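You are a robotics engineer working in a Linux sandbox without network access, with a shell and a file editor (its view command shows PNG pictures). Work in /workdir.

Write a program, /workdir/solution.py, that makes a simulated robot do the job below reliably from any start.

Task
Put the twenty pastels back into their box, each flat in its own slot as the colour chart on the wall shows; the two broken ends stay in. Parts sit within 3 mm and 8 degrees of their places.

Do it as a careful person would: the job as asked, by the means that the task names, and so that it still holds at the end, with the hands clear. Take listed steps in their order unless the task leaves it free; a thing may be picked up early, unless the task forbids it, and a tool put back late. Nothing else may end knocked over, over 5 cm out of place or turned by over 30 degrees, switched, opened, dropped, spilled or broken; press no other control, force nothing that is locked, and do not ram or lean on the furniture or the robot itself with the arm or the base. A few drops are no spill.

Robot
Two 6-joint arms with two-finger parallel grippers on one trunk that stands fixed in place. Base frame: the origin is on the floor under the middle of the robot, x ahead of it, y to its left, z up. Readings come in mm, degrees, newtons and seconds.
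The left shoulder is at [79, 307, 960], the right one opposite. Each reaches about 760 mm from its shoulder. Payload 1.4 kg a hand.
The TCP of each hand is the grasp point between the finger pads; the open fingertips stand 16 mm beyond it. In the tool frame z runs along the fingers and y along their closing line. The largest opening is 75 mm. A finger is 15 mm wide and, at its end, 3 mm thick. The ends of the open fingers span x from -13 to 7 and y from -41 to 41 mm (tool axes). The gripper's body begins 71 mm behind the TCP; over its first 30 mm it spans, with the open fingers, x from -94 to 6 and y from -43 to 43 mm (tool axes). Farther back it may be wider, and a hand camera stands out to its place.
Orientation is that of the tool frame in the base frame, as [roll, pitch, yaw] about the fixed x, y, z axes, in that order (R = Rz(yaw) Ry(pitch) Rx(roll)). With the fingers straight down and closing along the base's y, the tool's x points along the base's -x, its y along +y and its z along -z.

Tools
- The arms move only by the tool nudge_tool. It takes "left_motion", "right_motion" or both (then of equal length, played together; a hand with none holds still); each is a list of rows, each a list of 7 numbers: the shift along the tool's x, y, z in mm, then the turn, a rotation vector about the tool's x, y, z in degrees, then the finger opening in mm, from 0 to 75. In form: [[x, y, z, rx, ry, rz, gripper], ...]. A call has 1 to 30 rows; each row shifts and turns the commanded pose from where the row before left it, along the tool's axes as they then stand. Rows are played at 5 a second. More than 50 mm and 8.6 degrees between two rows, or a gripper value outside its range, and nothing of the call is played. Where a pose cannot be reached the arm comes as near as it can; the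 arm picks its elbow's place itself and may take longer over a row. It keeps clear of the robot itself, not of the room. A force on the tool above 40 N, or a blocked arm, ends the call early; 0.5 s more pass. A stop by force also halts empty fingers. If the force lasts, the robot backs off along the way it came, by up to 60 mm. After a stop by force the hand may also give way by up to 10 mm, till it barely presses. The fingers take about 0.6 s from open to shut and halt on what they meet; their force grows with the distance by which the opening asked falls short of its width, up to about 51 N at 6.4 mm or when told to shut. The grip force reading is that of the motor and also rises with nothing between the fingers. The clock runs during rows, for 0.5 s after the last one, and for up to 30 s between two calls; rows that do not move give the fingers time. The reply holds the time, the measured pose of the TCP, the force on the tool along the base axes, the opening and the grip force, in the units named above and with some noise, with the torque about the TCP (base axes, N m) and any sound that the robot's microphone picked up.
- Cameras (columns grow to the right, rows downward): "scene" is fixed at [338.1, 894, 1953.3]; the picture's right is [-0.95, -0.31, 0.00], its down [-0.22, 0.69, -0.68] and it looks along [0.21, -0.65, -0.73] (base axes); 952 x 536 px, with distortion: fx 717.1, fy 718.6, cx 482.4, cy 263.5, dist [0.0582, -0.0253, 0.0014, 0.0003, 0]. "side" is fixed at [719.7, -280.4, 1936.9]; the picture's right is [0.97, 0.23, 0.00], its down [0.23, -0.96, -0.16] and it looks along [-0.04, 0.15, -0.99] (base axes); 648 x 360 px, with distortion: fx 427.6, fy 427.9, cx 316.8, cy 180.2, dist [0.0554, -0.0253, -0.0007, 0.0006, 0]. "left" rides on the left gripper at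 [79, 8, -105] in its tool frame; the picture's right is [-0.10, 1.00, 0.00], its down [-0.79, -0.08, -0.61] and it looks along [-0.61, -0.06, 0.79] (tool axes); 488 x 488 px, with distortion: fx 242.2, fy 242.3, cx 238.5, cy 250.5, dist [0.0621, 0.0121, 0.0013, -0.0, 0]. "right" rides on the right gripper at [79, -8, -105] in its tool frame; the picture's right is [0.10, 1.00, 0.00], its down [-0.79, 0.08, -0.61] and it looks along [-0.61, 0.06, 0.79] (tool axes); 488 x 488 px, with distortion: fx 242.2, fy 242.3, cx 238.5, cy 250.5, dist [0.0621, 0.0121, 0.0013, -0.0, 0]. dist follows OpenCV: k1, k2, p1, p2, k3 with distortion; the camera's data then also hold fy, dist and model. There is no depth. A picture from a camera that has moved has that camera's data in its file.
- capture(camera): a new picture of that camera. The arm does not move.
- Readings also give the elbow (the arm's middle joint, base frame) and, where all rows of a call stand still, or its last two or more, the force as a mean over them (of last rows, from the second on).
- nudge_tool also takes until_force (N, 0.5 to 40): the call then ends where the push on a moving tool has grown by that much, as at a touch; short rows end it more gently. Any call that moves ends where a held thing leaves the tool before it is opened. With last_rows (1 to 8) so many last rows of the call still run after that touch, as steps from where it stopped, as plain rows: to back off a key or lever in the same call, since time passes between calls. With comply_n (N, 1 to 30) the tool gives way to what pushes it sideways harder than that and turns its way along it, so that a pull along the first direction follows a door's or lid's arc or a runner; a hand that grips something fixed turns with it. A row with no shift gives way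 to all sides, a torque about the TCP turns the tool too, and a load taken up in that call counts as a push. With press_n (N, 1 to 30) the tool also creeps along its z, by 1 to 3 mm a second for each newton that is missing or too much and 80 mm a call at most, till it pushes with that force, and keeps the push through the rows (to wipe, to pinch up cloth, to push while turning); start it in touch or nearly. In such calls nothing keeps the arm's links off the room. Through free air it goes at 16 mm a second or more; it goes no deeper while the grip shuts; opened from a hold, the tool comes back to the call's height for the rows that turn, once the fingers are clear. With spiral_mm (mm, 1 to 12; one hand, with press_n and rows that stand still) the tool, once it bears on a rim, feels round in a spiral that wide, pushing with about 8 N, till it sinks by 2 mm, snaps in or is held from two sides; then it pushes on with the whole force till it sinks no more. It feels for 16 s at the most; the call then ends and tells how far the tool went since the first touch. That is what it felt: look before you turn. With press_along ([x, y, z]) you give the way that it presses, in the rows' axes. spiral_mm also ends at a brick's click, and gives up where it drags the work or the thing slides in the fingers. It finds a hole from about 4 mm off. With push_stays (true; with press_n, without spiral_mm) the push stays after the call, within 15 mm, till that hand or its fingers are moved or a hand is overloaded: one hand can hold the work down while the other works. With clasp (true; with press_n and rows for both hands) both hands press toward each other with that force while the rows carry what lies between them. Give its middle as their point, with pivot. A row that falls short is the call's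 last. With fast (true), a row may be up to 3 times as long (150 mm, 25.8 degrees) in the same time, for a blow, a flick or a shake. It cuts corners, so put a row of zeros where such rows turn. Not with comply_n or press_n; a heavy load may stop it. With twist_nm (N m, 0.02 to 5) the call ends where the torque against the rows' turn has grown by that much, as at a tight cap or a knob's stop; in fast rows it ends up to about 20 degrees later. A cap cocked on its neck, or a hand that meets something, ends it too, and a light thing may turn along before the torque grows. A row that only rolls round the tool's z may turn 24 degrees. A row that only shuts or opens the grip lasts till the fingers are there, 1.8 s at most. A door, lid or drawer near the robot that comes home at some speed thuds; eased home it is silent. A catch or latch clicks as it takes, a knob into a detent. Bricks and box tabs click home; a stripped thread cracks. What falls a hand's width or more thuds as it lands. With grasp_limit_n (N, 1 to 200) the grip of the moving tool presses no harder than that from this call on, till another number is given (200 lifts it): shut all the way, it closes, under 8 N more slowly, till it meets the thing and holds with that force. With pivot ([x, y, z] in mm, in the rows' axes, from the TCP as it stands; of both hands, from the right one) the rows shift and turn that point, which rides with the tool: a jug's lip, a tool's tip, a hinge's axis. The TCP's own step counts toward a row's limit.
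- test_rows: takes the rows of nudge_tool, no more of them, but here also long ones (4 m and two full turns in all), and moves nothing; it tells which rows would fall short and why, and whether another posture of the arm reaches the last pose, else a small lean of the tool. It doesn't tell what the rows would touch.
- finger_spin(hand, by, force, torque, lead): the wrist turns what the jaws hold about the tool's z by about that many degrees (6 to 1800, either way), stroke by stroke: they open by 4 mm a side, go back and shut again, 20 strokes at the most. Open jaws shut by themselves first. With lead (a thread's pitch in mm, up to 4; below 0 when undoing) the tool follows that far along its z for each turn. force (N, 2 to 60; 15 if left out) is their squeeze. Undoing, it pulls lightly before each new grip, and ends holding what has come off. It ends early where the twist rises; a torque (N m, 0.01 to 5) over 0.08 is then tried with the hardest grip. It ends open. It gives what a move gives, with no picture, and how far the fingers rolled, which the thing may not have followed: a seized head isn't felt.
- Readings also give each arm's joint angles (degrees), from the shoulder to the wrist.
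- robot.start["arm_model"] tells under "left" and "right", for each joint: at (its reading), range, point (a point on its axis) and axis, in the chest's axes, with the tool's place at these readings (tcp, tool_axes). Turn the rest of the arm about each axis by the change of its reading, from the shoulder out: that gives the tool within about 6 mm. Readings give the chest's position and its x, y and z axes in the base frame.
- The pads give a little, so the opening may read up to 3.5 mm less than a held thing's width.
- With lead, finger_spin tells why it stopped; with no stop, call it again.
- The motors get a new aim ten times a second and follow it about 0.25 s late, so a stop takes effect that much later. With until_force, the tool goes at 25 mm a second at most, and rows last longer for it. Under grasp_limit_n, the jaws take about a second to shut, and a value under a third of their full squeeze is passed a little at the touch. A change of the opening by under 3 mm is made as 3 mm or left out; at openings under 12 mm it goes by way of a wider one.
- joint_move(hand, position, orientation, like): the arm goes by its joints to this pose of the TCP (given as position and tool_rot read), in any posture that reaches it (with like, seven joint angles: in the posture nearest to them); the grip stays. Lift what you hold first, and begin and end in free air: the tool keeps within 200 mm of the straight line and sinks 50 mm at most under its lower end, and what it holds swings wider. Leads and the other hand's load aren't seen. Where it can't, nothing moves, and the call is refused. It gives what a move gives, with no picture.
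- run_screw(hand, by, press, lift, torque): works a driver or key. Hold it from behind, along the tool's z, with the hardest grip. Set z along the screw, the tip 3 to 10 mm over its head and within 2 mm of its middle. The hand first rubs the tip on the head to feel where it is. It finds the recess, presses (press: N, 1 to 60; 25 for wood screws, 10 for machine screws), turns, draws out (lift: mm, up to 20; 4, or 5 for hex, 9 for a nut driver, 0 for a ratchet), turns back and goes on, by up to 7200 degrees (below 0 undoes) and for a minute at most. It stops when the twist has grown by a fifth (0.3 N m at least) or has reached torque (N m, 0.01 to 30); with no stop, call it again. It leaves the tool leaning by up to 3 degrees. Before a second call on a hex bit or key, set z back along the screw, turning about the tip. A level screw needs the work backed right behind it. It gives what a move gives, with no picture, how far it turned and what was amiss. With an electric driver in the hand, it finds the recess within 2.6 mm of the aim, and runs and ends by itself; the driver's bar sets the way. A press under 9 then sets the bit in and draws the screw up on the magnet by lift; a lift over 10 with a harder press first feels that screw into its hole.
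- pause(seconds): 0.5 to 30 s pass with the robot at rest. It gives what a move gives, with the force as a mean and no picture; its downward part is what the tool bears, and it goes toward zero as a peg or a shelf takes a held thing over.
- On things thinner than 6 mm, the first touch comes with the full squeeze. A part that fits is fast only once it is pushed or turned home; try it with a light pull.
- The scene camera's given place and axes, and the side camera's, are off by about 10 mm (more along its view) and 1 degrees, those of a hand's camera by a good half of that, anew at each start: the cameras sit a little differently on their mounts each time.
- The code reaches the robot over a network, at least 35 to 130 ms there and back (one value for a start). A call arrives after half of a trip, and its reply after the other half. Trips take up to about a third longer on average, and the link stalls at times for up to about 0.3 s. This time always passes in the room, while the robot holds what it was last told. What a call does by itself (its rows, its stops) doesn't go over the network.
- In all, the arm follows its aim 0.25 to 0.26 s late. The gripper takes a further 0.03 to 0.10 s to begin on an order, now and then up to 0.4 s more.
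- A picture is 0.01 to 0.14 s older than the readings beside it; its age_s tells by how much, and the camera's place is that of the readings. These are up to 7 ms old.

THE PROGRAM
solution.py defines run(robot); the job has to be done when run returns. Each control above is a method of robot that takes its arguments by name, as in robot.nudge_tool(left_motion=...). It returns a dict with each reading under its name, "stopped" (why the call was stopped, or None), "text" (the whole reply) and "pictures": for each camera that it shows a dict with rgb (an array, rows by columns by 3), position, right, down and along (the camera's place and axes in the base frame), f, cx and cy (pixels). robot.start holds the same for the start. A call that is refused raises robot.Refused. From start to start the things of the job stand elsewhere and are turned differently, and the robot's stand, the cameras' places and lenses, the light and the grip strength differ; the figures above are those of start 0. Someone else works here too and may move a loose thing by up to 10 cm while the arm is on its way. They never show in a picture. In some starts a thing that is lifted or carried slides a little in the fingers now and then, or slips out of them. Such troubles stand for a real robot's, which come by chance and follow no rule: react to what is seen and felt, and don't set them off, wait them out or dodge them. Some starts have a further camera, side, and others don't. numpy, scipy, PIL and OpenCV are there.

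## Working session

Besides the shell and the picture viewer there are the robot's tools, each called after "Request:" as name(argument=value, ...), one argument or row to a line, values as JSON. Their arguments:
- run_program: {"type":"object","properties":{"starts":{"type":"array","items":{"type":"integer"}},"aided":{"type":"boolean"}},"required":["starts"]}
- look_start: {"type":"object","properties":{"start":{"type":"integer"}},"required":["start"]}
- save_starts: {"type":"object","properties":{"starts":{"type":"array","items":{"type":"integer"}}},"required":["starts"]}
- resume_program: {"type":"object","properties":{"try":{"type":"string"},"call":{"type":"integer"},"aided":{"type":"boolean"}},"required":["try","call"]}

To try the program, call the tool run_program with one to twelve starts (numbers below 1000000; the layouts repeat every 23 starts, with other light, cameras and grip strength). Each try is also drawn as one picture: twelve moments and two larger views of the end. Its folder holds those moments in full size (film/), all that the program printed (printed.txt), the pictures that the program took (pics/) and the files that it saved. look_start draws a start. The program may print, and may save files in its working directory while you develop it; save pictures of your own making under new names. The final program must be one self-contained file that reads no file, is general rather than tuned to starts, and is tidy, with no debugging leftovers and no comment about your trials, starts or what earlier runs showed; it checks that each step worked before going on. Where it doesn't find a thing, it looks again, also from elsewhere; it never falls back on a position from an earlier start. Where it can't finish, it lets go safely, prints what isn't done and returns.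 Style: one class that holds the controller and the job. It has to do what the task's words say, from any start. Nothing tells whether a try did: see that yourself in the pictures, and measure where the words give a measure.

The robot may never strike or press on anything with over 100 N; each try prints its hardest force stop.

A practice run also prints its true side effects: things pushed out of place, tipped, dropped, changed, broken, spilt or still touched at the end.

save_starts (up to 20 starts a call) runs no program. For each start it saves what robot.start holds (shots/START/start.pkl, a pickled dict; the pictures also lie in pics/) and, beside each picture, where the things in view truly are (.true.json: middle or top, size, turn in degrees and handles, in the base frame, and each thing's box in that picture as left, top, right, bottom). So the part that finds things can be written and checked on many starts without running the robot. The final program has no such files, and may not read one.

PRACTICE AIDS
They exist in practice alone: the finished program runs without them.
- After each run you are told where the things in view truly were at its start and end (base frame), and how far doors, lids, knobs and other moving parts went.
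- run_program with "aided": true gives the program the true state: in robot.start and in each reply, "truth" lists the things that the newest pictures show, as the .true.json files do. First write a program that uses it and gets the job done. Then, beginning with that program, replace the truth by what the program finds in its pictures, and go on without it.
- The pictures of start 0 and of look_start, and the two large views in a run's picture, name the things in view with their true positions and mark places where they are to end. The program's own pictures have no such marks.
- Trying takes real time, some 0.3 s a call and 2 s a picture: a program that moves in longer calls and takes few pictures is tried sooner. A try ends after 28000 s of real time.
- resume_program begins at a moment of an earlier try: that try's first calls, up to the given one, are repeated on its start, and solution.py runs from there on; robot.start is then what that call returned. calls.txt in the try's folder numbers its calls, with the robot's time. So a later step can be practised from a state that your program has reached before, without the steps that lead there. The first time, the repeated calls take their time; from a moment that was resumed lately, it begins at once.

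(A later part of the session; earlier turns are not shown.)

```bash
cd /workdir; cat p4_box.py p5_move.py
```

```text
    # ------------------------------------------------------------------ seeing the box and the table

    def table_map(self, views, height):
        """Tones of all views laid on one level plane, as a weighted mean, with each cell's place."""
        total, weights = 0, 1e-6
        for view in views:
            tones, clear, grid = self.plan_view(view, self.tones(view), flat(560, 0, 0, height), (400, 660), 4)
            way = view.pose[:3, 3] - grid
            weight = clear * (way[..., 2] / np.linalg.norm(way, axis=2)) ** 6
            total, weights = total + np.clip(tones, -2, 2) * weight[..., None], weights + weight
        return total / weights[..., None], weights > 1e-3, grid

    def spot_box(self, views):
        """The rough pose of the box: the darkest oblong of its size that hasn't the wood's hue."""
        tones, seen, grid = self.table_map(views, TABLE + FOAM)
        dark = np.float32(seen * np.where((tones[..., 2] < -0.7) & (tones[..., 1] < -0.3) & (tones[..., 1] > -1.4), 1, -1))
        wood = np.float32(seen & (np.abs(tones[..., :2]) < (0.2, 0.3)).all(2))
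        cells = np.stack(np.meshgrid(*[np.arange(-160, 161, 4)] * 2, indexing='ij'), -1)
        best = (-np.inf,)
        for yaw in range(-40, 41, 2):
            out = (np.abs(cells @ flat(0, 0, yaw)[:2, :2]) - BOX).max(2)
            score = (cv2.filter2D(dark, -1, np.float32(out < 0), borderType=cv2.BORDER_CONSTANT)
                     + cv2.filter2D(wood, -1, np.float32((out > 0) & (out < 24)), borderType=cv2.BORDER_CONSTANT))
            best = max(best, (score.max(), yaw, score.argmax()))
        return flat(*grid.reshape(-1, 3)[best[2], :2], best[1])

    def box_edges(self, eye):
        """Points of the box's outline and of the slots' edges that show from this place, each with its way to the light."""
        def oblong(middle, half, height, counts):
            return [(*(middle + half * (normal + part * np.eye(2)[1 - axis])), height, *normal, 0)
                    for axis in (0, 1) for normal in (np.eye(2)[axis], -np.eye(2)[axis])
                    for part in np.linspace(-1, 1, 2 * counts[axis] + 1)[1::2]]

        outline = oblong(0, BOX, RIM, (14, 22))
        empty = [edge for pastel in self.pastels if not pastel.home
                 for edge in oblong(pastel.slot, np.array([SLOT_WIDTH, pastel.slot_length]) / 2, FOAM, (4, 1))]
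        filled = [edge for pastel in self.pastels if pastel.home and pastel.colour[2] > -0.4
                  for edge in oblong(pastel.slot, np.array([SIDE, pastel.size]) / 2, FOAM, (3, 1))]
        points, normals = np.split(np.array(outline + empty + filled), 2, axis=1)
        outer, bright = np.arange(len(points)) < len(outline), np.arange(len(points)) >= len(outline + empty)
        facing = ((points - eye) * normals).sum(1)
        points[outer & (facing < 0), 2] = 0
        normals[bright] *= -1
        over_rim = points + (eye - points) * (RIM - FOAM) / (eye[2] - FOAM)
        shows = outer | ((bright | (facing > 0.15 * eye[2])) & (np.abs(over_rim[:, :2]) < BOX - 4).all(1))
        return points[shows], normals[shows], outer[shows]

    def edge_profiles(self, view, box, offsets):
        """For each edge point in sight, how steeply the picture brightens at these offsets from it."""
        eye = apply(inverse(box), view.pose[:3, 3])
        points, normals, outer = self.box_edges(eye)
        along = np.cross((0, 0, 1), normals)
        where = self.pixels(view, apply(box, points[:, None, None] + offsets[:, None, None] * normals[:, None, None]
                                        + np.linspace(-3, 3, 5)[:, None] * along[:, None, None]))[..., ::-1].T
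        clear = map_coordinates(view.clear, where, order=0).min(0).T > 0
        light = (view.rgb / np.float32(255)) ** GAMMA
        red, green, blue = (map_coordinates(light[..., k], where, order=1).mean(0).T for k in range(3))
        levels = red + (green + blue) * ~outer[:, None]
        slope = gaussian_filter1d(levels, 2.0, order=1)
        reddening = maximum_filter1d(gaussian_filter1d((red - blue) / (red + blue + 0.003), 2.0, order=1), 7)
        contrast = np.where(outer[:, None], 2 * reddening, slope / (gaussian_filter1d(levels, 4.0) + 0.003)) * clear
        way = points - eye
        weight = np.minimum(1, 170 * eye[2] / (way ** 2).sum(1)) * clear[:, len(offsets) // 2]
        push = np.c_[normals[:, :2], -(way * normals).sum(1) / way[:, 2]]
        lever = np.c_[push, np.radians(np.cross(points, push))]
        keep = weight > 0.25
        return [part[keep] for part in (slope, contrast, weight, lever, outer, points)]

    def all_profiles(self, views, box, offsets):
        return map(np.concatenate, zip(*[self.edge_profiles(view, box, offsets) for view in views]))

    def refine_box(self, views, box):
        """Fit the box's pose to the edges close by; with it comes the share of them that agree."""
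        moved = np.zeros(6)
        for half in (3.5, 2.5, 1.5, 1.5):
            offsets = np.arange(-half - 2, half + 2.1, EDGE_STEP)
            slope, contrast, weight, lever, outer, points = self.all_profiles(views, box, offsets)
            peak = 8 + slope[:, 8:-8].argmax(1)
            good = (peak > 8) & (peak < len(offsets) - 9) & (contrast[np.arange(len(peak)), peak] > np.where(outer, 0.06, 0.03))
            if good.sum() < 15 or outer.sum() < 8:
                return 0.0, box
            change = fit(lambda x: ((lever @ x - offsets[peak])[good] * weight[good], (moved + x) / BOX_SPREAD),
                         np.zeros(6), 0.1 + 0.15 * half, 4)
            box, moved = box @ twist(change), moved + change
        agree = np.where(outer, contrast[:, 8:-8].max(1) > 0.1, good & (np.abs(lever @ change - offsets[peak]) < 1))
        ends = outer & (np.abs(lever[:, 0]) > 0.5)
        shares = [(weight @ (agree & group) + 0.6) / (weight @ group + 1) for group in (~outer, outer & ~ends, ends)]
        self.dbg = Record(points=points, outer=outer, good=good, agree=agree, moved=moved, lever=lever, shares=shares)
        return np.mean(shares) * (min(shares) > 0.4), box

    def slide_box(self, views, box):
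        """The pose within two centimetres of this one at which the box's edges show most strongly."""
        offsets = np.arange(-31, 31.1, EDGE_STEP)
        _, contrast, weight, lever, outer, points = self.all_profiles(views, box, offsets)
        gain = maximum_filter1d(np.clip(contrast, 0, np.where(outer, 0.3, 0.1)[:, None]), 5) * weight[:, None]
        shifts, best = np.array(list(product(range(-21, 22), repeat=2))), (-1,)
        for yaw in np.linspace(-7, 7, 22):
            index = np.round((shifts @ lever[:, :2].T + yaw * lever[:, 5] - offsets[0]) / EDGE_STEP).astype(int)
            total = gain[np.arange(len(gain)), index.clip(0, len(offsets) - 1)].sum(1)
            best = max(best, (total.max(), *shifts[total.argmax()], yaw))
        return box @ flat(*best[1:], 0)

    def fit_box(self, views, box):
        """The box's pose from its edges, looked for around the given one; None where they don't fit."""
        fits = [self.refine_box(views, flattened(box))]
        if fits[0][0] < 0.85:
            fits.append(self.refine_box(views, self.slide_box(views, flattened(box))))
        share, box = max(fits, key=lambda found: found[0])
        self.share = share
        return box if share > 0.7 else None
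    # ------------------------------------------------------------------ moving

    def note(self, arm, reply):
        """Take over what a move's reply says about this arm."""
        arm.q = self.read_joints(arm, reply)
        arm.slack = np.where(np.abs(arm.q - arm.aim) > 0.15, np.tanh((arm.q - arm.aim) / 0.3), arm.slack)
        arm.width, arm.grip = reply[arm.hand + '_gripper_width'], reply[arm.hand + '_gripper_force']
        arm.tip = self.tip_pose(arm, arm.q, arm.slack)

    def jump(self, arm, q):
        """Go by the joints; afterwards the robot's aim is known for certain."""
        arm.aim, pose = q, self.chain(arm, q)[0]
        self.note(arm, self.robot.joint_move(hand=arm.hand, position=pose[:3, 3].tolist(), like=np.insert(q, 2, 0).tolist(),
                                             orientation=Rotation.from_matrix(pose[:3, :3]).as_euler('xyz', True).tolist()))

    def play(self, arm, aims, opening=None, **options):
        """Send joint aims as rows. If the robot breaks off, the hand is raised and Mishap tells of it."""
        rows, openings = [], np.broadcast_to(arm.opening if opening is None else opening, len(aims)).astype(float).tolist()
        for aim, arm.opening in zip(np.clip(aims, arm.limits[:, 0] + 0.7, arm.limits[:, 1] - 0.7), openings):
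            step = inverse(self.chain(arm, arm.aim)[0]) @ self.chain(arm, aim)[0]
            shift, spin = step[:3, 3], turn_of(step[:3, :3])
            count = int(max(np.linalg.norm(shift) / 48, np.degrees(np.linalg.norm(spin)) / 8.4)) + 1
            rows += [[*(shift @ turn(spin * k / count) / count).tolist(), *np.degrees(spin / count).tolist(), arm.opening]
                     for k in range(count)]
            arm.aim = aim
        for first in range(0, len(rows), 30):
            reply = self.robot.nudge_tool(**{arm.hand + '_motion': rows[first:first + 30]}, **options)
            self.note(arm, reply)
            trouble = reply['stopped'] or next((name for name in reply if 'out of reach' in name), None)
            if trouble:
                arm.lost = arm.tip[:3, 3]
                self.jump(arm, self.nearest_joints(arm, raised(arm.tip, max(CARRY - height_of(arm.tip), 0))))
                raise Mishap(f'the {arm.hand} arm was stopped: {trouble}')

    def way(self, arm, start, goal, pace=5.0):
        """Aims from one set of joint angles to another, with the fingertips' height changing evenly."""
        count = int((np.abs(goal - start) / (0.8, 1, 1, 1.2, 1.2, 1.6)).max() / pace) + 1
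        low, high = (self.tip_pose(arm, q)[2, 3] for q in (start, goal))
        aims = []
        for part in np.arange(1, count) / count:
            tip = self.tip_pose(arm, start + part * (goal - start))
            aims.append(self.nearest_joints(arm, raised(tip, low + part * (high - low) - tip[2, 3])))
        return aims + [goal]

    def route(self, arm, goal):
        """Aims that take the hand up to the carrying height, across, and down to these joint angles."""
        stops = [arm.aim]
        for q in (arm.aim, goal):
            tip = self.tip_pose(arm, q)
            if height_of(tip) < CARRY - 5:
                stops.append(self.nearest_joints(arm, raised(tip, CARRY - height_of(tip))))
        stops.append(goal)
        return [aim for a, b in zip(stops, stops[1:]) for aim in self.way(arm, a, b)]

    def travel(self, arm, tip, opening=None):
        q = self.nearest_joints(arm, tip)
        aims = self.route(arm, q)
        self.play(arm, aims[:-1] + [q + arm.lag * np.sign(q - ([arm.aim] + aims)[-2])], opening)
        self.jump(arm, arm.aim)

    def settle(self, arm, tip, free=True):
        """Go the last bit to a pose: each joint takes a run-up and is aimed beyond its goal by what friction keeps back."""
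        change = self.nearest_joints(arm, tip) - arm.q
        short = np.abs(change) < 1
        way = np.sign(np.where(short, 0.05 - self.jacobian(*self.chain(arm, arm.q))[2], change))
        q = self.nearest_joints(arm, tip, -0.8 * way)
        start = np.where(short, q - way, arm.q)
        back = [start - way * arm.lag * short] * 2
        parts = np.minimum(np.linspace(0, 1, 6)[:, None] * (2.5, 1, 1, 1, 2.5, 2.5), 1)
        self.play(arm, back + list(start + parts * (q - start) + way * arm.lag) + [q + way * arm.lag])
        if free:
            arm.lag = np.clip(arm.lag + 0.2 * np.clip((q - arm.q) * way, -0.6, 0.6), 0.5 * LAG, 1.7 * LAG)

    def push(self, arm, tips, force=0.0):
        """Lead the hand through these poses, with the joints' friction made up for; at the last it presses down."""
        aims, last, way = [], arm.q, np.zeros(6)
        for tip in tips:
            q = self.nearest_joints(arm, tip, arm.slack)
            way, last = np.clip(way + (q - last) / 0.2, -1, 1), q
            aims.append(q + arm.lag * way)
        end, points, axes = self.chain(arm, last)
        down = -self.jacobian(end @ frame(position=(0, 0, TIP)), points, axes)[2]
        self.play(arm, aims + [aims[-1] + part * np.degrees(force * down) / STIFFNESS for part in (0.5, 1)])

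    def rise(self, arm, height, opening=None):
        q = self.nearest_joints(arm, raised(arm.tip, height - height_of(arm.tip)))
        lag = arm.lag * np.clip((q - arm.q) / 0.5, -1, 1)
        self.play(arm, [aim + lag for aim in self.way(arm, arm.q, q, 1.5) + [q]], opening)

    def fingers(self, arm, *openings):
        """Move the fingers through these openings, with the arm resting where it is."""
        self.play(arm, [arm.q] * (len(openings) + 2), [*openings, openings[-1], openings[-1]])

    @staticmethod
    def around(arm, bearing, distance, height, yaw, lean, roll):
        """A pose given from the arm's foot, mirrored for the left arm."""
        angle = np.radians(-arm.side * bearing)
        place = arm.point[0, :2] + distance * np.array([np.cos(angle), np.sin(angle)])
        return tool_pose((*place, TABLE + height), -arm.side * (bearing + yaw), lean, -arm.side * roll)

    def look(self, arm):
        picture = self.robot.capture(camera=arm.hand)['pictures'][arm.hand]
        q = self.refine_joints(arm, arm.q, self.picture_pose(picture) @ inverse(arm.mount))
        arm.q, arm.tip = q, self.tip_pose(arm, q, arm.slack)
        return Record(arm=arm, q=q, slack=arm.slack, rgb=np.asarray(picture['rgb']), tones=None, tip=arm.tip,
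                      pose=self.camera_pose(arm, q, arm.slack), clear=self.clear_mask(arm, arm.width))

    def use(self, arm):
        """Get the other arm out of this one's way."""
        self.busy = arm
        for other in self.arms:
            if other is not arm and apart(other.tip, self.around(other, *REST)) > 40:
                self.travel(other, self.around(other, *REST))

    def sweep(self, arm):
        self.use(arm)
        views = []
        for pose in SURVEY:
            self.travel(arm, self.around(arm, *pose), 75)
            views.append(self.look(arm))
        return views

    def survey(self):
        """Look over the table with both hands, and calibrate the arms and their cameras from the pictures."""
        views = []
        for arm in self.arms:
            self.jump(arm, self.nearest_joints(arm, self.around(arm, *REST)))
        for arm in self.arms:
            own = self.sweep(arm)
            self.find_fingers(arm, own)
            for view in own:
                view.pose, view.clear = self.camera_pose(arm, view.q, view.slack), self.clear_mask(arm, 75)
            arm.wood = np.median([self.wood_tone(view)[:2] for view in own], 0)
            views += own
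        views = self.calibrate(views)
        for arm in self.arms:
            arm.tip = self.tip_pose(arm, arm.q, arm.slack)
        return views

    def watch(self, place, yaw=0):
        """A picture of this place of the table from the nearer arm, with the hand turned by that angle."""
        arm = min(self.arms, key=lambda arm: np.hypot(*(place[:2] - arm.point[0, :2])))
        x, y = place[:2] - arm.point[0, :2]
        bearing, distance = -arm.side * np.degrees(np.arctan2(y, x)), np.hypot(x, y)
        poses = [self.around(arm, bearing, max(distance - short, 300), 105, yaw, lean, 0)
                 for short in range(0, 600, 25) for lean in ((0, 10, 20, 30) if yaw == 0 else (0,))]
        self.use(arm)
        self.travel(arm, next((pose for pose in poses if self.ease(arm, pose) > 1), poses[-1]), 75)
        return self.look(arm)
```

```bash
cd /workdir; cat p6_plan.py p8_job.py
```

```text
    # ------------------------------------------------------------------ planning

    def map_table(self, views):
        """Note for each place how far it is from the table's edge and from the things that are not of the job."""
        tones, seen, self.grid = self.table_map(views, TABLE)
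        free = seen & (np.abs(tones[..., :2]) < (0.25, 0.38)).all(2)
        free |= self.box_distance(self.box, self.grid) < 12
        for pastel in self.pastels:
            if pastel.pose is not None:
                free |= self.pastel_distance(pastel, self.grid) < 10
        free = cv2.morphologyEx(np.uint8(free), cv2.MORPH_CLOSE, np.ones((4, 4)))
        self.room = 4 * (distance_transform_edt(free) - distance_transform_edt(1 - free))

    def table_room(self, points):
        return map_coordinates(self.room, ((points[..., :2] - self.grid[0, 0, :2]) / 4).T, order=1).T

    @staticmethod
    def box_distance(box, points):
        return (np.abs(apply(inverse(box), points)[..., :2]) - BOX).max(-1)

    @staticmethod
    def pastel_distance(pastel, points):
        local = apply(inverse(pastel.pose), points)
        return np.hypot(np.maximum(np.abs(local[..., 0]) - pastel.length / 2 + 3, 0), local[..., 1]) - SIDE / 2

    def loose_room(self, points, pastel, boxes):
        """How far points are from the other pastels on the table and from the box at these poses."""
        return np.min([self.box_distance(box, points) for box in boxes]
                      + [self.pastel_distance(other, points) for other in self.pastels
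                         if other is not pastel and other.pose is not None and not other.home], 0)

    @staticmethod
    def grasp_pose(pose, grasp):
        height = TABLE + (BITE if height_of(pose) < SIDE else FOAM + 1)
        height += 6 * abs(np.sin(np.radians(grasp.lean)))
        return tool_pose((*pose[:2, 3], height), yaw_of(pose) + grasp.turn, grasp.lean, grasp.roll)

    def grasp_ease(self, pose, grasp):
        tip = self.grasp_pose(pose, grasp)
        ease = self.ease(grasp.arm, raised(tip, 25))
        return ease if ease < 0 else min(ease, self.ease(grasp.arm, tip))

    def grasp_opening(self, pastel, grasp):
        """The opening that leaves the fingers most room around the pastel, and that room."""
        tip = self.grasp_pose(pastel.pose, grasp)
        width = pastel.length + 3 if grasp.turn % 180 else SIDE
        if height_of(pastel.pose) > SIDE:
            return width + 11, -5.0 * bool(grasp.turn % 180)
        options = []
        for play in (10, 8, 6, 4):
            points = apply(tip, [(x, side * (width / 2 + play + 4), 0) for x in (-12, 0, 10) for side in (-1, 1)])
            options.append((min(play, self.loose_room(points, pastel, [self.box]).min()), min(width + 2 * play, 75)))
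        return max(options)[::-1]

    @staticmethod
    def make_entry(pastel, yaw):
        """The pose in the box in which a pastel's outer end, tilted down, is about to enter its slot."""
        outward = np.sign(pastel.slot[1])
        back = (pastel.slot_length - pastel.size) / 2 if pastel.worn else BACK
        point = np.r_[pastel.slot + (0, outward * (pastel.slot_length / 2 - back)), FOAM]
        return Record(point=point, pose=frame(turn((-outward * DROP / pastel.size, 0, 0)), point)
                      @ flat(0, -outward * pastel.size / 2, yaw, SIDE / 2))

    def find_entry(self, box, pastel, arm, lean, least=0):
        """How this arm can best bring the pastel into its slot, holding it with that lean; None if it can't."""
        centre = flat(0, 0, 0, TABLE + SIDE / 2)
        hold = inverse(self.grasp_pose(centre, Record(turn=0, lean=lean, roll=0))) @ centre
        entries = [self.make_entry(pastel, yaw) for yaw in (90, -90)]
        for entry in entries:
            entry.merit = min(8, *(self.ease(arm, raised(box @ entry.pose @ inverse(hold), rise)) for rise in (16, -10)))
        return max((entry for entry in entries if entry.merit > least), key=lambda entry: entry.merit, default=None)

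    def slot_pose(self, pastel, along, lean):
        """The pose of shut fingers that stand on the foam in line with a slot, this far out from its inner end."""
        x, y = pastel.slot + (min(lean / 5, 3), np.sign(pastel.slot[1]) * (along - pastel.slot_length / 2))
        return self.box @ tool_pose((x, y, FOAM + 6.5 * np.sin(np.radians(lean))), 0, lean)

    def find_shover(self, pastel):
        """The arm, and its lean, that best reaches the foam around this pastel's slot."""
        options = []
        for arm, lean in product(self.arms, range(0, 42, 6)):
            ease = min(self.ease(arm, raised(self.slot_pose(pastel, along, lean), rise))
                       for along, rise in product((-BEHIND, pastel.slot_length / 2), (25, -6)))
            options.append((100 * min(ease, 0) + min(ease, 5) - 0.3 * lean + 12 * (arm is self.busy), arm, lean))
        return max(options, key=lambda option: option[0])[1:]

    def placers(self, box, pastel):
        """For each arm that reaches the pastel's slot, the grasp with the least lean that does."""
        leans = [next((lean for lean in LEANS if self.find_entry(box, pastel, arm, lean)), None) for arm in self.arms]
        return [Record(arm=arm, turn=0, lean=lean, roll=0) for arm, lean in zip(self.arms, leans) if lean is not None]

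    def plan_work(self):
        """Choose where the box has to be drawn for the arms to reach all of its slots."""
        outline = np.array([(x * BOX[0], y * BOX[1], 0) for x in np.linspace(-1, 1, 9) for y in (-1, 1)])
        options = []
        for slant in (0, -0.09, 0.09, -0.18, 0.18):
            poses = []
            for distance in range(0, 400, 8):
                pose = self.home @ flat(-distance, slant * distance, 0, 0)
                room = self.table_room(apply(pose, outline if slant else outline[:2] * (1, 0.6, 1)))
                if distance > 30 and room.min() < 1:
                    break
                poses.append((distance, pose))
            for distance, pose in poses[::-4][:3]:
                self.work = pose
                lean = max(min((abs(grasp.lean) for grasp in self.placers(pose, self.pastels[k])), default=90) for k in (0, 10))
                options.append((lean + 50 * abs(slant) + 0.02 * distance, pose))
        self.work = min(options, key=lambda option: option[0])[1]

    def lane(self):
        """Poses of the box on its way to where it is filled."""
        return [frame(self.work[:3, :3], place) for place in np.linspace(self.box[:3, 3], self.work[:3, 3], 12)]

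    def plan_placing(self, pastel):
        """A grasp by which the pastel can go straight into its slot, or None."""
        options = []
        for lean in LEANS if height_of(pastel.pose) < SIDE else ():
            for arm, turn in product(self.arms, (0, 180)):
                grasp = Record(arm=arm, turn=turn, lean=lean, roll=0)
                ease = self.grasp_ease(pastel.pose, grasp)
                entry = ease > 0 and self.grasp_opening(pastel, grasp)[1] > 1 and self.find_entry(self.box, pastel, arm, lean)
                if entry:
                    options.append((min(ease, 6) + entry.merit - 0.4 * abs(lean) + (arm is self.busy), grasp))
        return max(options, key=lambda option: option[0], default=(0, None))[1]

    def find_spot(self, pastel, grasp, placer):
        """A free pose on the table where the one grasp can lay the pastel and the other take it, or None."""
        places = self.grid[::4, ::4].reshape(-1, 3)
        far = np.max([np.hypot(*(places - arm.point[0])[:, :2].T) for arm in (grasp.arm, placer.arm)], 0)
        usable = (self.table_room(places) > 25) & (far < 620)
        places, far, boxes, spots = places[usable], far[usable], self.lane(), []
        for yaw in range(0, 180, 30):
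            points = places[:, None] + apply(flat(0, 0, yaw, 0), [(x, 0, 0) for x in (-25, -12, 0, 12, 25)])
            room = np.minimum(self.loose_room(points, pastel, boxes), self.table_room(points) - 10).min(1)
            cost = np.abs(far - 400) + 0.2 * np.hypot(*(places - self.work[:3, 3])[:, :2].T) - 12 * np.minimum(room, 32)
            spots += [(cost[k], flat(*places[k, :2], yaw, TABLE + SIDE / 2)) for k in np.nonzero(room > 22)[0]]
        level = Record(arm=grasp.arm, turn=grasp.turn, lean=grasp.lean, roll=0)
        for _, spot in sorted(spots, key=lambda option: option[0])[:300]:
            poses = (spot, spot @ flat(0, 0, 180, 0))
            if any(self.grasp_ease(pose, placer) > 3 for pose in poses):
                for pose in poses:
                    if self.grasp_ease(pose, level) > 2:
                        return pose
        return None

    def plan_ferrying(self, pastel):
        """A grasp, and a free spot where it can lay the pastel, if possible for an arm that reaches its slot."""
        grasps = []
        for arm, turn, lean, roll in product(self.arms, (0, 180, 90, 270), (0, 14, 26, 38, -14, -26), (0, 10, -10)):
            grasp = Record(arm=arm, turn=turn, lean=lean, roll=roll)
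            ease = self.grasp_ease(pastel.pose, grasp)
            if ease > 0:
                room = self.grasp_opening(pastel, grasp)[1]
                grasps.append((abs(lean) + 1.5 * abs(roll) + 20 * bool(turn % 180) - 2 * min(ease, 6) - 8 * min(room, 5), grasp))
        placers = self.placers(self.lane()[-1], pastel)
        options = [(cost + 0.7 * abs(placer.lean) + 6 * (placer.arm is not grasp.arm), grasp, placer)
                   for cost, grasp in sorted(grasps, key=lambda option: option[0])[:5] for placer in placers]
        options += [(cost + 100, grasp, Record(arm=grasp.arm, turn=0, lean=0, roll=0)) for cost, grasp in grasps]
        for _, grasp, placer in sorted(options, key=lambda option: option[0])[:14]:
            spot = self.find_spot(pastel, grasp, placer)
            if spot is not None:
                return grasp, spot
        raise Mishap(f'there is no way to fetch the {pastel.name} pastel')

    # ------------------------------------------------------------------ the job

    def attempt(self, step, *arguments):
        """Do a step; after a mishap, get the hands empty."""
        try:
            step(*arguments)
        except (Mishap, self.robot.Refused) as mishap:
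            self.say('MISHAP', str(mishap))
            for arm in self.arms:
                self.empty(arm)

    def empty(self, arm):
        """Lay down what the hand still holds, or note where it was lost."""
        for _ in range(3):
            if arm.held is None:
                return
            if arm.grip < 3:
                arm.held.pastel.last = arm.lost
                break
            try:
                self.lay(arm, arm.held.origin)
            except (Mishap, self.robot.Refused):
                continue
        arm.held = None
        self.fingers(arm, 40)

    def take_stock(self):
        views = self.survey()
        self.identify(views)
        rough = self.spot_box(views)
        self.box = self.fit_box(views, rough)
        if self.box is None:
            self.box = rough
            self.find_box()
        self.home = self.box = flattened(self.box)
        self.map_table(views)
        self.plan_work()
        self.say('missing', [p.name for p in self.pastels if p.pose is None], self.home[:2, 3], self.work[:2, 3])

    def in_lane(self, pastel):
        return pastel.pose is None or min(self.box_distance(box, apply(pastel.pose, self.corners(pastel.size))).min()
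                                          for box in self.lane()) < 14

    def clear(self, pastel):
        pastel.tries += 1
        if pastel.pose is None:
            self.search(pastel)
        if self.in_lane(pastel):
            self.ferry(pastel)

    def fetch_box(self):
        """Clear the way, and draw the box to where the hands reach all of its slots."""
        for _ in range(4):
            while blocking := [pastel for pastel in self.pastels if pastel.tries < 4 and self.in_lane(pastel)]:
                self.attempt(self.clear, min(blocking, key=lambda pastel: (pastel.tries, self.crowding(pastel))))
            self.identify([self.watch((self.box[:3, 3] + self.work[:3, 3]) / 2)])
            self.find_box()
            if not any(pastel.tries < 4 and self.in_lane(pastel) for pastel in self.pastels):
                self.mark()
                self.attempt(self.pull_box)
            self.say('box off', apply(inverse(self.work), self.box[:3, 3]), yaw_of(self.box) - yaw_of(self.work))
            if apart(self.box, self.work) < 25:
                return

    def crowding(self, pastel):
        """How awkward it is to take this pastel next: for its neighbours, or for a change of hands."""
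        if pastel.pose is None:
            return 0
        room = self.loose_room(apply(pastel.pose, [(0, -15, 0), (0, 15, 0)]), pastel, [self.box]).min()
        return max(8 - room, 0) - 0.004 * self.busy.side * pastel.pose[1, 3]

    def advance(self, loose):
        """Put the handiest of these pastels into its slot, or at least bring it nearer to that."""
        drift = apply(inverse(self.work), self.box[:3, 3])[1]
        loose.sort(key=lambda pastel: 5 * pastel.tries + self.crowding(pastel) + 0.15 * drift * np.sign(pastel.slot[1])
                   - 12 * (pastel.pose is None) - 99 * (pastel.pose is not None and height_of(pastel.pose) > SIDE))
        pastel = loose[0]
        pastel.tries += 1
        if self.box_lost:
            self.find_box()
        if pastel.pose is None:
            self.search(pastel)
        grasp = self.plan_placing(pastel)
        if grasp is None:
            self.ferry(pastel)
        else:
            self.pick(pastel, grasp)
            self.insert(grasp.arm)

    def fill_box(self):
        for pastel in self.pastels:
            pastel.tries = 0
        while loose := [pastel for pastel in self.pastels if not pastel.home and pastel.tries < 7]:
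            self.mark()
            self.attempt(self.advance, loose)

    def return_box(self):
        for _ in range(4):
            self.find_box()
            self.say('box from home', apply(inverse(self.home), self.box[:3, 3]), yaw_of(self.box) - yaw_of(self.home))
            if apart(self.box, self.home) < 25:
                return
            self.mark()
            self.attempt(self.push_box)

    def withdraw(self):
        for arm in self.arms:
            self.empty(arm)
            self.travel(arm, self.around(arm, *REST), 75)

    def run(self):
        for step in (self.take_stock, self.fetch_box, self.fill_box, self.return_box, self.withdraw):
            if self.home is not None or step in (self.take_stock, self.withdraw):
                try:
                    step()
                except (Mishap, self.robot.Refused) as mishap:
                    print('Broke off a step:', mishap)
        left = [pastel.name for pastel in self.pastels if not pastel.home]
        print('Not in their slots: ' + ', '.join(left) if left else 'All twenty pastels are in their slots.')
        if self.home is not None and apart(self.box, self.home) > 40:
            print('The box is not back in its place.')
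```

```bash
cd /workdir; cat p7_act.py harness.py x4.py dev.py mk.py
```

```text
    # ------------------------------------------------------------------ handling the pastels

    def approach(self, pastel, grasp):
        """Bring the open fingers over the pastel, and its pose up to date from there."""
        arm = grasp.arm
        self.use(arm)
        for _ in range(3):
            expected, pastel.last = pastel.pose, pastel.pose[:3, 3]
            self.travel(arm, raised(self.grasp_pose(expected, grasp), 30), self.grasp_opening(pastel, grasp)[0])
            view = self.look(arm)
            if height_of(expected) > SIDE:
                before = self.box
                self.track_box(view)
                pastel.pose = self.box @ inverse(before) @ expected
            seen = self.find_near(view, pastel)
            if seen is not None or height_of(expected) < SIDE:
                pastel.pose = seen
            if pastel.pose is None or self.grasp_ease(pastel.pose, grasp) < -1.5:
                break
            if apart(pastel.pose, expected) < 12 and pastel.pose[:2, 0] @ expected[:2, 0] > 0.97:
                return
        raise Mishap(f'the {pastel.name} pastel is not where it was')

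    def pick(self, pastel, grasp):
        arm = grasp.arm
        self.approach(pastel, grasp)
        origin, pastel.pose = pastel.pose, None
        goal, opening, on_table = self.grasp_pose(origin, grasp), arm.opening, height_of(origin) < SIDE
        if not on_table:
            tips = apply(inverse(self.box) @ goal, [(0, side * (opening / 2 + 4), 0) for side in (-1, 1)])[:, :2]
            goal[:3, 3] -= self.box[:3, :2] @ (tips - tips.clip(2 - BOX, BOX - 2)).sum(0).clip(-4, 4)
        for attempt in range(6):
            self.settle(arm, goal, on_table)
            miss = arm.tip[:3, 3] - goal[:3, 3]
            self.say('settle', miss, arm.lag)
            if abs(miss[2]) < (1.1 + 0.2 * attempt if on_table else 1.5 + 1.2 * attempt) and np.hypot(*miss[:2]) < 3.5 + 0.5 * attempt:
                break
            self.rise(arm, height_of(goal) + 24)
        else:
            raise Mishap(f'the fingers do not get down beside the {pastel.name} pastel')
        for _ in range(2):
            self.fingers(arm, *[(pastel.size if grasp.turn % 180 else SIDE) - SQUEEZE] * 3)
            self.say('grip', arm.width, arm.grip)
            if self.fits_grip(grasp):
                break
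        else:
            self.fingers(arm, opening)
            self.rise(arm, CARRY)
            pastel.misses.append(origin)
            raise Mishap(f'the fingers have missed the {pastel.name} pastel')
        level = inverse(self.grasp_pose(origin, Record(turn=grasp.turn, lean=grasp.lean, roll=0))) @ origin
        middle = apply(inverse(arm.tip), origin[:3, 3]) * (1, 0, 1)
        arm.held = Record(pastel=pastel, grasp=grasp, origin=origin, pose=frame(level[:3, :3], middle))
        self.rise(arm, height_of(goal) + 36)
        self.check_hold(arm)

    @staticmethod
    def fits_grip(grasp):
        return grasp.arm.grip > 3 and 0.7 < grasp.arm.width - grasp.arm.opening < (7 if grasp.turn % 180 else 4)

    def check_hold(self, arm):
        if not self.fits_grip(arm.held.grasp):
            arm.lost = arm.tip[:3, 3]
            raise Mishap(f'the {arm.held.pastel.name} pastel is not properly in the fingers')

    def lay(self, arm, pose):
        pastel, tip = arm.held.pastel, pose @ inverse(arm.held.pose)
        self.travel(arm, raised(tip, 25))
        self.settle(arm, raised(tip, -1), False)
        laid = arm.tip @ arm.held.pose
        self.say('lay', height_of(laid) - 5)
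        self.fingers(arm, min(arm.width + 16, 75))
        arm.held, pastel.pose = None, flat(*laid[:2, 3], yaw_of(laid), TABLE + SIDE / 2)
        self.rise(arm, 40)

    def ferry(self, pastel):
        """Move a pastel to a spot that is out of the box's way, and from where it can be put in."""
        grasp, spot = self.plan_ferrying(pastel)
        self.say('FERRY', pastel.name, grasp.arm.hand, grasp.turn, grasp.lean, grasp.roll, pastel.pose[:3, 3], spot[:2, 3])
        self.pick(pastel, grasp)
        grasp.arm.held.origin = spot
        self.lay(grasp.arm, spot)

    def dip(self, arm, entry, hold):
        """Lower the held pastel's outer end onto its slot until it lands well in line; then its height, or None."""
        shift = np.array([0, 0, -2.5])
        for _ in range(4):
            self.settle(arm, self.box @ frame(position=shift) @ entry.pose @ inverse(hold), False)
            off = apply(inverse(self.box) @ arm.tip @ hold @ inverse(entry.pose), entry.point) - entry.point
            self.rep(arm, entry, 'dip')
            if abs(off[0]) < 1.2 and abs(off[1]) < (1.5 if arm.held.pastel.worn else 3):
                return off[2]
            shift[:2] -= 0.5 * off[:2].clip(-3, 3)
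            self.rise(arm, height_of(arm.tip) - off[2] + 16)
        return None

    def enter(self, arm):
        """Get the outer end of the held pastel into its slot, and let go of it there."""
        pastel, grasp = arm.held.pastel, arm.held.grasp
        hold = arm.held.pose @ flat(0, 0, grasp.turn, 0)
        entry = self.find_entry(self.box, pastel, arm, grasp.lean, -3)
        if entry is None:
            raise Mishap(f'the slot of the {pastel.name} pastel is out of reach')
        self.say('INSERT', pastel.name, arm.hand, grasp.lean, entry.merit)
        over, presses = raised(entry.pose @ inverse(hold), 16), 0
        self.travel(arm, self.box @ raised(over, 20))
        for _ in range(7):
            self.settle(arm, self.box @ over)
            self.check_hold(arm)
            self.track_box(self.look(arm))
            height = self.dip(arm, entry, hold) if apart(arm.tip, self.box @ over) < 7 else None
            if height is not None:
                self.push(arm, [raised(arm.tip, part * min(-9 - height, -2)) for part in (0.3, 0.6, 1)], 3)
                self.rep(arm, entry, 'press')
                if apply(inverse(self.box) @ arm.tip, hold[:3, 3])[2] < FOAM + 3.1 - 0.6 * presses:
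                    self.fingers(arm, 16)
                    arm.held, pastel.pose, pastel.misses = None, self.on_slot(pastel), []
                    return self.rise(arm, FOAM + 30)
                self.rise(arm, over[2, 3] + 10)
                presses += 1
            if presses == 2:
                break
        raise Mishap(f'the {pastel.name} pastel does not go into its slot')

    def on_slot(self, pastel):
        return self.box @ flat(*pastel.slot, 90, FOAM + SIDE / 2)

    def shove(self, pastel, beyond):
        """Push the pastel's raised end along until it drops, by opening the fingers behind it; then feel its height."""
        arm, lean = self.find_shover(pastel)
        self.use(arm)
        self.travel(arm, raised(self.slot_pose(pastel, -BEHIND, lean), 45), 0)
        for _ in range(3):
            self.settle(arm, raised(self.slot_pose(pastel, -BEHIND, lean), 25))
            self.track_box(self.look(arm))
            if apart(arm.tip, self.slot_pose(pastel, -BEHIND, lean)) < 9:
                break
        pastel.pose = self.on_slot(pastel)
        self.settle(arm, raised(self.slot_pose(pastel, -BEHIND, lean), 3), False)
        place = apply(inverse(self.box), arm.tip[:3, 3])
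        gap = (pastel.slot[1] - place[1]) * np.sign(pastel.slot[1]) - pastel.slot_length / 2
        self.say('   shove from', place[0] - pastel.slot[0], gap, place[2] - FOAM, arm.hand, lean, self.true(pastel))
        reach = 2 * (gap + beyond - 3)
        self.fingers(arm, reach / 2, reach, reach, reach, reach, 0)
        middle = self.slot_pose(pastel, 0.45 * pastel.slot_length, lean)
        self.push(arm, [raised(arm.tip, 10), raised(arm.tip, 20), raised(middle, 23)])
        self.settle(arm, raised(middle, -5), False)
        height = apply(inverse(self.box) @ arm.tip, FINGER[0, :4])[:, 2].min()
        self.rise(arm, FOAM + 30)
        return height

    def insert(self, arm):
        """Put the held pastel into its slot."""
        pastel = arm.held.pastel
        self.enter(arm)
        for beyond in (2, 4):
            height = self.shove(pastel, beyond)
            self.say('PAT', pastel.name, height, beyond, self.true(pastel, True))
            if height < FOAM + 1.6:
                pastel.home = True
                return
        raise Mishap(f'the {pastel.name} pastel does not lie flat in its slot')

    def search(self, pastel):
        """Look for a pastel around where it last was, on the box, and then all over the table."""
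        views = []
        places = [self.box[:3, 3]] if pastel.last is None else [pastel.last, self.box[:3, 3]]
        for yaw, place in product((0, 70, -70), places):
            views.append(self.watch(place, yaw))
            self.identify(views)
            if pastel.pose is not None:
                return
        found = [seen for view in views for seen in self.sightings(view, [pastel], FOAM)
                 if self.unlike(pastel, seen.colour, seen.length) < 4 and all(apart(seen.pose, miss) > 10 for miss in pastel.misses)]
        if found:
            pastel.pose = min(found, key=lambda seen: self.unlike(pastel, seen.colour, seen.length) + 10 * seen.misfit).pose
            return
        for arm in self.arms:
            self.identify(self.sweep(arm))
            if pastel.pose is not None:
                return
        raise Mishap(f'the {pastel.name} pastel is nowhere to be seen')

    # ------------------------------------------------------------------ handling the box

    def track_box(self, view):
        """Bring the box's pose up to date from a close picture."""
        box = self.fit_box([view], self.box)
        if box is None:
            self.box_lost = True
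            raise Mishap('the box is not where it was')
        self.say('box', apply(inverse(self.box), box[:3, 3])[:2], height_of(box), yaw_of(box) - yaw_of(self.box), self.share, 'drift', apply(inverse(self.work), box[:3, 3])[:2], yaw_of(box) - yaw_of(self.work))
        self.box = box

    def find_box(self):
        views = []
        for yaw in (0, 60, -60):
            views.append(self.watch(self.box[:3, 3], yaw))
            box = self.fit_box(views, self.box)
            box = self.fit_box(views, self.spot_box(views)) if box is None else box
            if box is not None:
                self.box, self.box_lost = flattened(box), False
                return
        raise Mishap('the box is nowhere to be seen')

    def stroke(self, start, goal, along, height, least_lean):
        """The arm, and its poses from first to last, for leading the box by both fingertips at this place of it."""
        def tip(box, lean):
            return box @ tool_pose((along, 0, height + 6 * np.sin(np.radians(lean))), 0, lean)

        options = []
        for arm in self.arms:
            leans = [next((lean for lean in range(least_lean, 47, 2) if self.ease(arm, tip(box, lean)) > 0), None)
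                     for box in (start, goal)]
            if None not in leans:
                options.append((sum(leans) - 0.01 * arm.side * start[1, 3], arm, leans))
        if not options:
            raise Mishap('the box is out of reach')
        _, arm, leans = min(options, key=lambda option: option[0])
        change = inverse(start) @ goal
        return arm, [tip(start @ frame(turn(part * turn_of(change[:3, :3])), part * change[:3, 3]), np.interp(part, (0, 1), leans))
                     for part in np.linspace(0, 1, int(apart(start, goal) / 11) + 2)]

    def pull_box(self):
        """Draw the box near, with a fingertip in each slot of its front row."""
        arm, tips = self.stroke(self.box, self.work @ flat(-8, 0, 0, 0), self.pastels[9].slot[0] + 5, FOAM - 5, 30)
        self.use(arm)
        self.travel(arm, raised(tips[0], 30), 64)
        self.settle(arm, raised(tips[0], -5), False)
        self.push(arm, [raised(tip, -7) for tip in tips])
        self.say('pulled', arm.hand, arm.tip[:3, 3] - tips[-1][:3, 3])
        self.fingers(arm, 64)
        self.rise(arm, CARRY)
        self.box = self.work
        self.find_box()

    def push_box(self):
        """Slide the box back to where it stood, with both fingertips on its front wall."""
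        arm, tips = self.stroke(self.box @ flat(-12, 0, 0, 0), self.home, -BOX[0] - 5, 8, 14)
        self.use(arm)
        self.travel(arm, raised(tips[0], 30), 70)
        self.settle(arm, tips[0])
        self.push(arm, tips)
        self.say('pushed', arm.hand, arm.tip[:3, 3] - tips[-1][:3, 3])
        self.push(arm, [tips[-1] @ frame(position=(0, 0, -back)) for back in (10, 25)])
        self.rise(arm, CARRY)
        self.box = self.home
        self.find_box()


import pickle, time, traceback
np.set_printoptions(suppress=True, linewidth=220, formatter={'float': lambda x: f'{x:.2f}'})
LIMIT=1150
class Limit(Exception): pass
class Spy:
    def __init__(s, robot): s.r=robot; s.start=robot.start; s.Refused=robot.Refused; s.log=[]; s.n=0; s.last=robot.start
    def __getattr__(s, name):
        def call(**k):
            if len(s.log)>=LIMIT: raise Limit()
            r=getattr(s.r,name)(**k); s.n+=1
            s.log.append((s.n,name,k,{a:b for a,b in r.items() if a not in('pictures','text') and (a!='truth' or name=='capture')}))
            s.truth=r.get('truth')
            if r.get('heard'): print(f'[{s.n} 0s] HEARD',r['heard'])
            if 'time_s' in r and name!='capture': s.last=r
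            return r
        return call
class Dev(PastelJob):
    views=[]; marks={}
    def look(s, arm):
        v=PastelJob.look(s,arm); v.n=s.robot.n; v.truth=s.robot.log[-1][3].get('truth'); v.box=getattr(s,'box',None); v.homes=[p.home for p in s.pastels]; v.held=arm.held and (arm.held.pastel.index,arm.held.pose.copy()); v.width=arm.width
        for u in s.views[-40:-30]: u.tones=None
        s.views.append(v); return v
    def say(s,*a): print(f'[{s.robot.n} {s.robot.last.get("time_s",0):.0f}s]',*[f'{x:.2f}' if isinstance(x,float) else x for x in a])
    def rep(s,arm,entry,what):
        hold=arm.held.pose@flat(0,0,arm.held.grasp.turn,0); P=inverse(s.box)@arm.tip@hold; off=apply(P@inverse(entry.pose),entry.point)-entry.point
        s.say('  ',what,'off',off,'mid',P[2,3],'rot',np.degrees(turn_of(P[:3,:3]@entry.pose[:3,:3].T)),'w',arm.width,arm.grip,s.true(arm.held.pastel,what=='press'))
    def true(s,pastel,fresh=False):
        if 'truth' not in s.robot.start: return ''
        T=s.robot.truth; return ''.join(f"T z={t['centre'][2]:.0f} tilt={t['tilt']}" for t in T or [] if t['name']==pastel.name+' pastel')
    def state(s): return {k:v for k,v in s.__dict__.items() if k not in('robot','dbg')}
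    def mark(s): s.marks[s.robot.n]=pickle.dumps(s.state())
    def dump(s):
        for v in s.views: v.tones=None
        pickle.dump(dict(views=s.views,log=s.robot.log,state=s.state(),marks=s.marks),open('dev.pkl','wb'))
def run(robot):
    if RESUME: j=Dev.__new__(Dev); j.robot=Spy(robot)
    else: j=Dev(Spy(robot))
    try:
        if RESUME:
            import base64,zlib; j.robot.n=RESUME[0]; j.__dict__.update(pickle.loads(zlib.decompress(base64.b64decode(RESUME[1]))))
        experiment(j)
    except Limit: print('call limit')
    except Exception: traceback.print_exc(file=__import__('sys').stdout)
    finally: j.dump(); print('\n'.join(['.'*150]*14))

def experiment(j): j.run()
import pickle,sys,time,glob,os
from PIL import Image
def source():
    parts=sorted(glob.glob('/workdir/p[0-9]*_*.py')); s=open(parts[0]).read()
    s=s.replace("\n\n\ndef turn(vector)","\n"+open('/workdir/consts.py').read()+"\n\ndef turn(vector)",1)
    return s+''.join(open(p).read() for p in parts[1:])
open('/workdir/v/_src.py','w').write(source()); exec(compile(source(),'/workdir/v/_src.py','exec'))
np.set_printoptions(suppress=True,linewidth=220,formatter={'float':lambda x:f'{x:6.2f}'})
def oldlog(path):
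    L=pickle.load(open(path+'/log.pkl','rb')); j=PastelJob.__new__(PastelJob); j.robot=Record(start=L[0][2]); j.arms=[j.make_arm(h) for h in HANDS]
    import kin
    V=[]; last=L[0][2]; C=None; A={h:kin.Arm(last,h) for h in HANDS}
    for n,k,r in L:
        if 'left_position' in r: last=r; C=k.get('C')
        for a in j.arms:
            if n=='capture' and a.hand in r['pictures']:
                q=j.refine_joints(a,j.read_joints(a,last),j.picture_pose(r['pictures'][a.hand])@inverse(a.mount)); qc=np.degrees(A[a.hand].ik(C[a.hand],np.radians(q))[0]); sl=np.tanh((q-qc)/.3)
                V.append(Record(arm=a,q=q,qc=qc,slack=sl,rgb=r['pictures'][a.hand]['rgb'],pose=j.camera_pose(a,q),truth=r.get('truth'),width=last[a.hand+'_gripper_width']))
    for a in j.arms:
        j.find_fingers(a,[v for v in V if v.arm is a and v.width>70][:12])
    for v in V: v.clear=j.clear_mask(v.arm,v.width); v.pose=j.camera_pose(v.arm,v.q,v.slack)
    return j,V
def show(ims,name='a',cols=None):
    if isinstance(ims,list):
        cols=cols or len(ims); ims=ims+[ims[0]*0]*(-len(ims)%cols); ims=np.vstack([np.hstack(ims[i:i+cols]) for i in range(0,len(ims),cols)])
    Image.fromarray(np.clip(ims,0,255).astype(np.uint8)).save(f'/workdir/v/{name}.png')
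RUNS=[f'runs/007_start{s}' for s in range(101,109)]+['runs/006_start0','runs/006_start35']
def truth_of(V):
    T={}
    for v in V:
        for t in v.truth or []: T[t['name'].replace(' pastel','')]=t
    return T
def calibrated(r):
    if not os.path.exists(r+'/cal.pkl'):
        j,V=oldlog(r); W=j.calibrate([v for v in V if v.width>70][:24]); pickle.dump((j.arms,W,j.dbg),open(r+'/cal.pkl','wb'))
    j=PastelJob.__new__(PastelJob); j.arms,W,j.dbg=pickle.load(open(r+'/cal.pkl','rb')); return j,W
def prep(j,W):
    for a in j.arms:
        a.wood=np.array([.39,.56]); U=[v for v in W if v.arm is a]
        a.wood=np.median([j.wood_tone(v)[:2] for v in U],0)
        for v in U: v.tones=None
def similarity(A,B):
    M,_=cv2.estimateAffinePartial2D(np.float32(A),np.float32(B),method=cv2.LMEDS); return M
def outline(im,j,v,pose,L,z=1,col=(255,255,255),off=(0,0)):
    c=(j.pixels(v,apply(pose,j.corners(L)))+.5-off)*z-.5; cv2.polylines(im,[np.round(cv2.convexHull(c.astype(np.float32))*16).astype(np.int32)],True,col,1,cv2.LINE_AA,4); return tuple(c.max(0).astype(int))
def mkp(j): j.pastels=[Record(name=n,colour=np.array(c),length=L,slot=np.array([x,y],float),slot_length=sl,home=False,pose=None) for n,c,L,x,y,sl in CHART]
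def load(r):
    D=pickle.load(open(glob.glob(f'/workdir/runs/{r}*')[0]+'/dev.pkl','rb')); j=PastelJob.__new__(PastelJob); j.__dict__.update(D['state']); return j,{v.n:v for v in D['views']},D['log']
def bright(im,g=.6): return (255*(im/255)**g).astype(np.uint8)
def trace(j,L):
    C={}; Q={}; out=[]
    for n,name,k,r in L:
        if name=='joint_move': C[k['hand']]=frame(Rotation.from_euler('xyz',k['orientation'],degrees=True).as_matrix(),k['position'])
        for a in j.arms:
            rows=k.get(a.hand+'_motion')
            if rows:
                A=[j.ideal_joints(a,C[a.hand])]
                for row in rows: C[a.hand]=C[a.hand]@twist(row[:6]); A.append(j.ideal_joints(a,C[a.hand]))
                out.append(Record(n=n,arm=a,aims=np.array(A),q0=Q[a.hand],q=j.ideal_joints(a,j.read_pose(a,r)),r=r))
            if a.hand+'_position' in r and name!='capture': Q[a.hand]=j.ideal_joints(a,j.read_pose(a,r))
    return out
import sys,pickle,base64,zlib
from dev import source
s=source()+open('harness.py').read()+open(sys.argv[1]).read()
R=None
if len(sys.argv)>2:
    n=int(sys.argv[3]); R=(n,base64.b64encode(zlib.compress(pickle.load(open(sys.argv[2]+'/dev.pkl','rb'))['marks'][n])).decode())
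s+=f'\nRESUME={R!r}\n'; compile(s,'s','exec'); open('solution.py','w').write(s)
```

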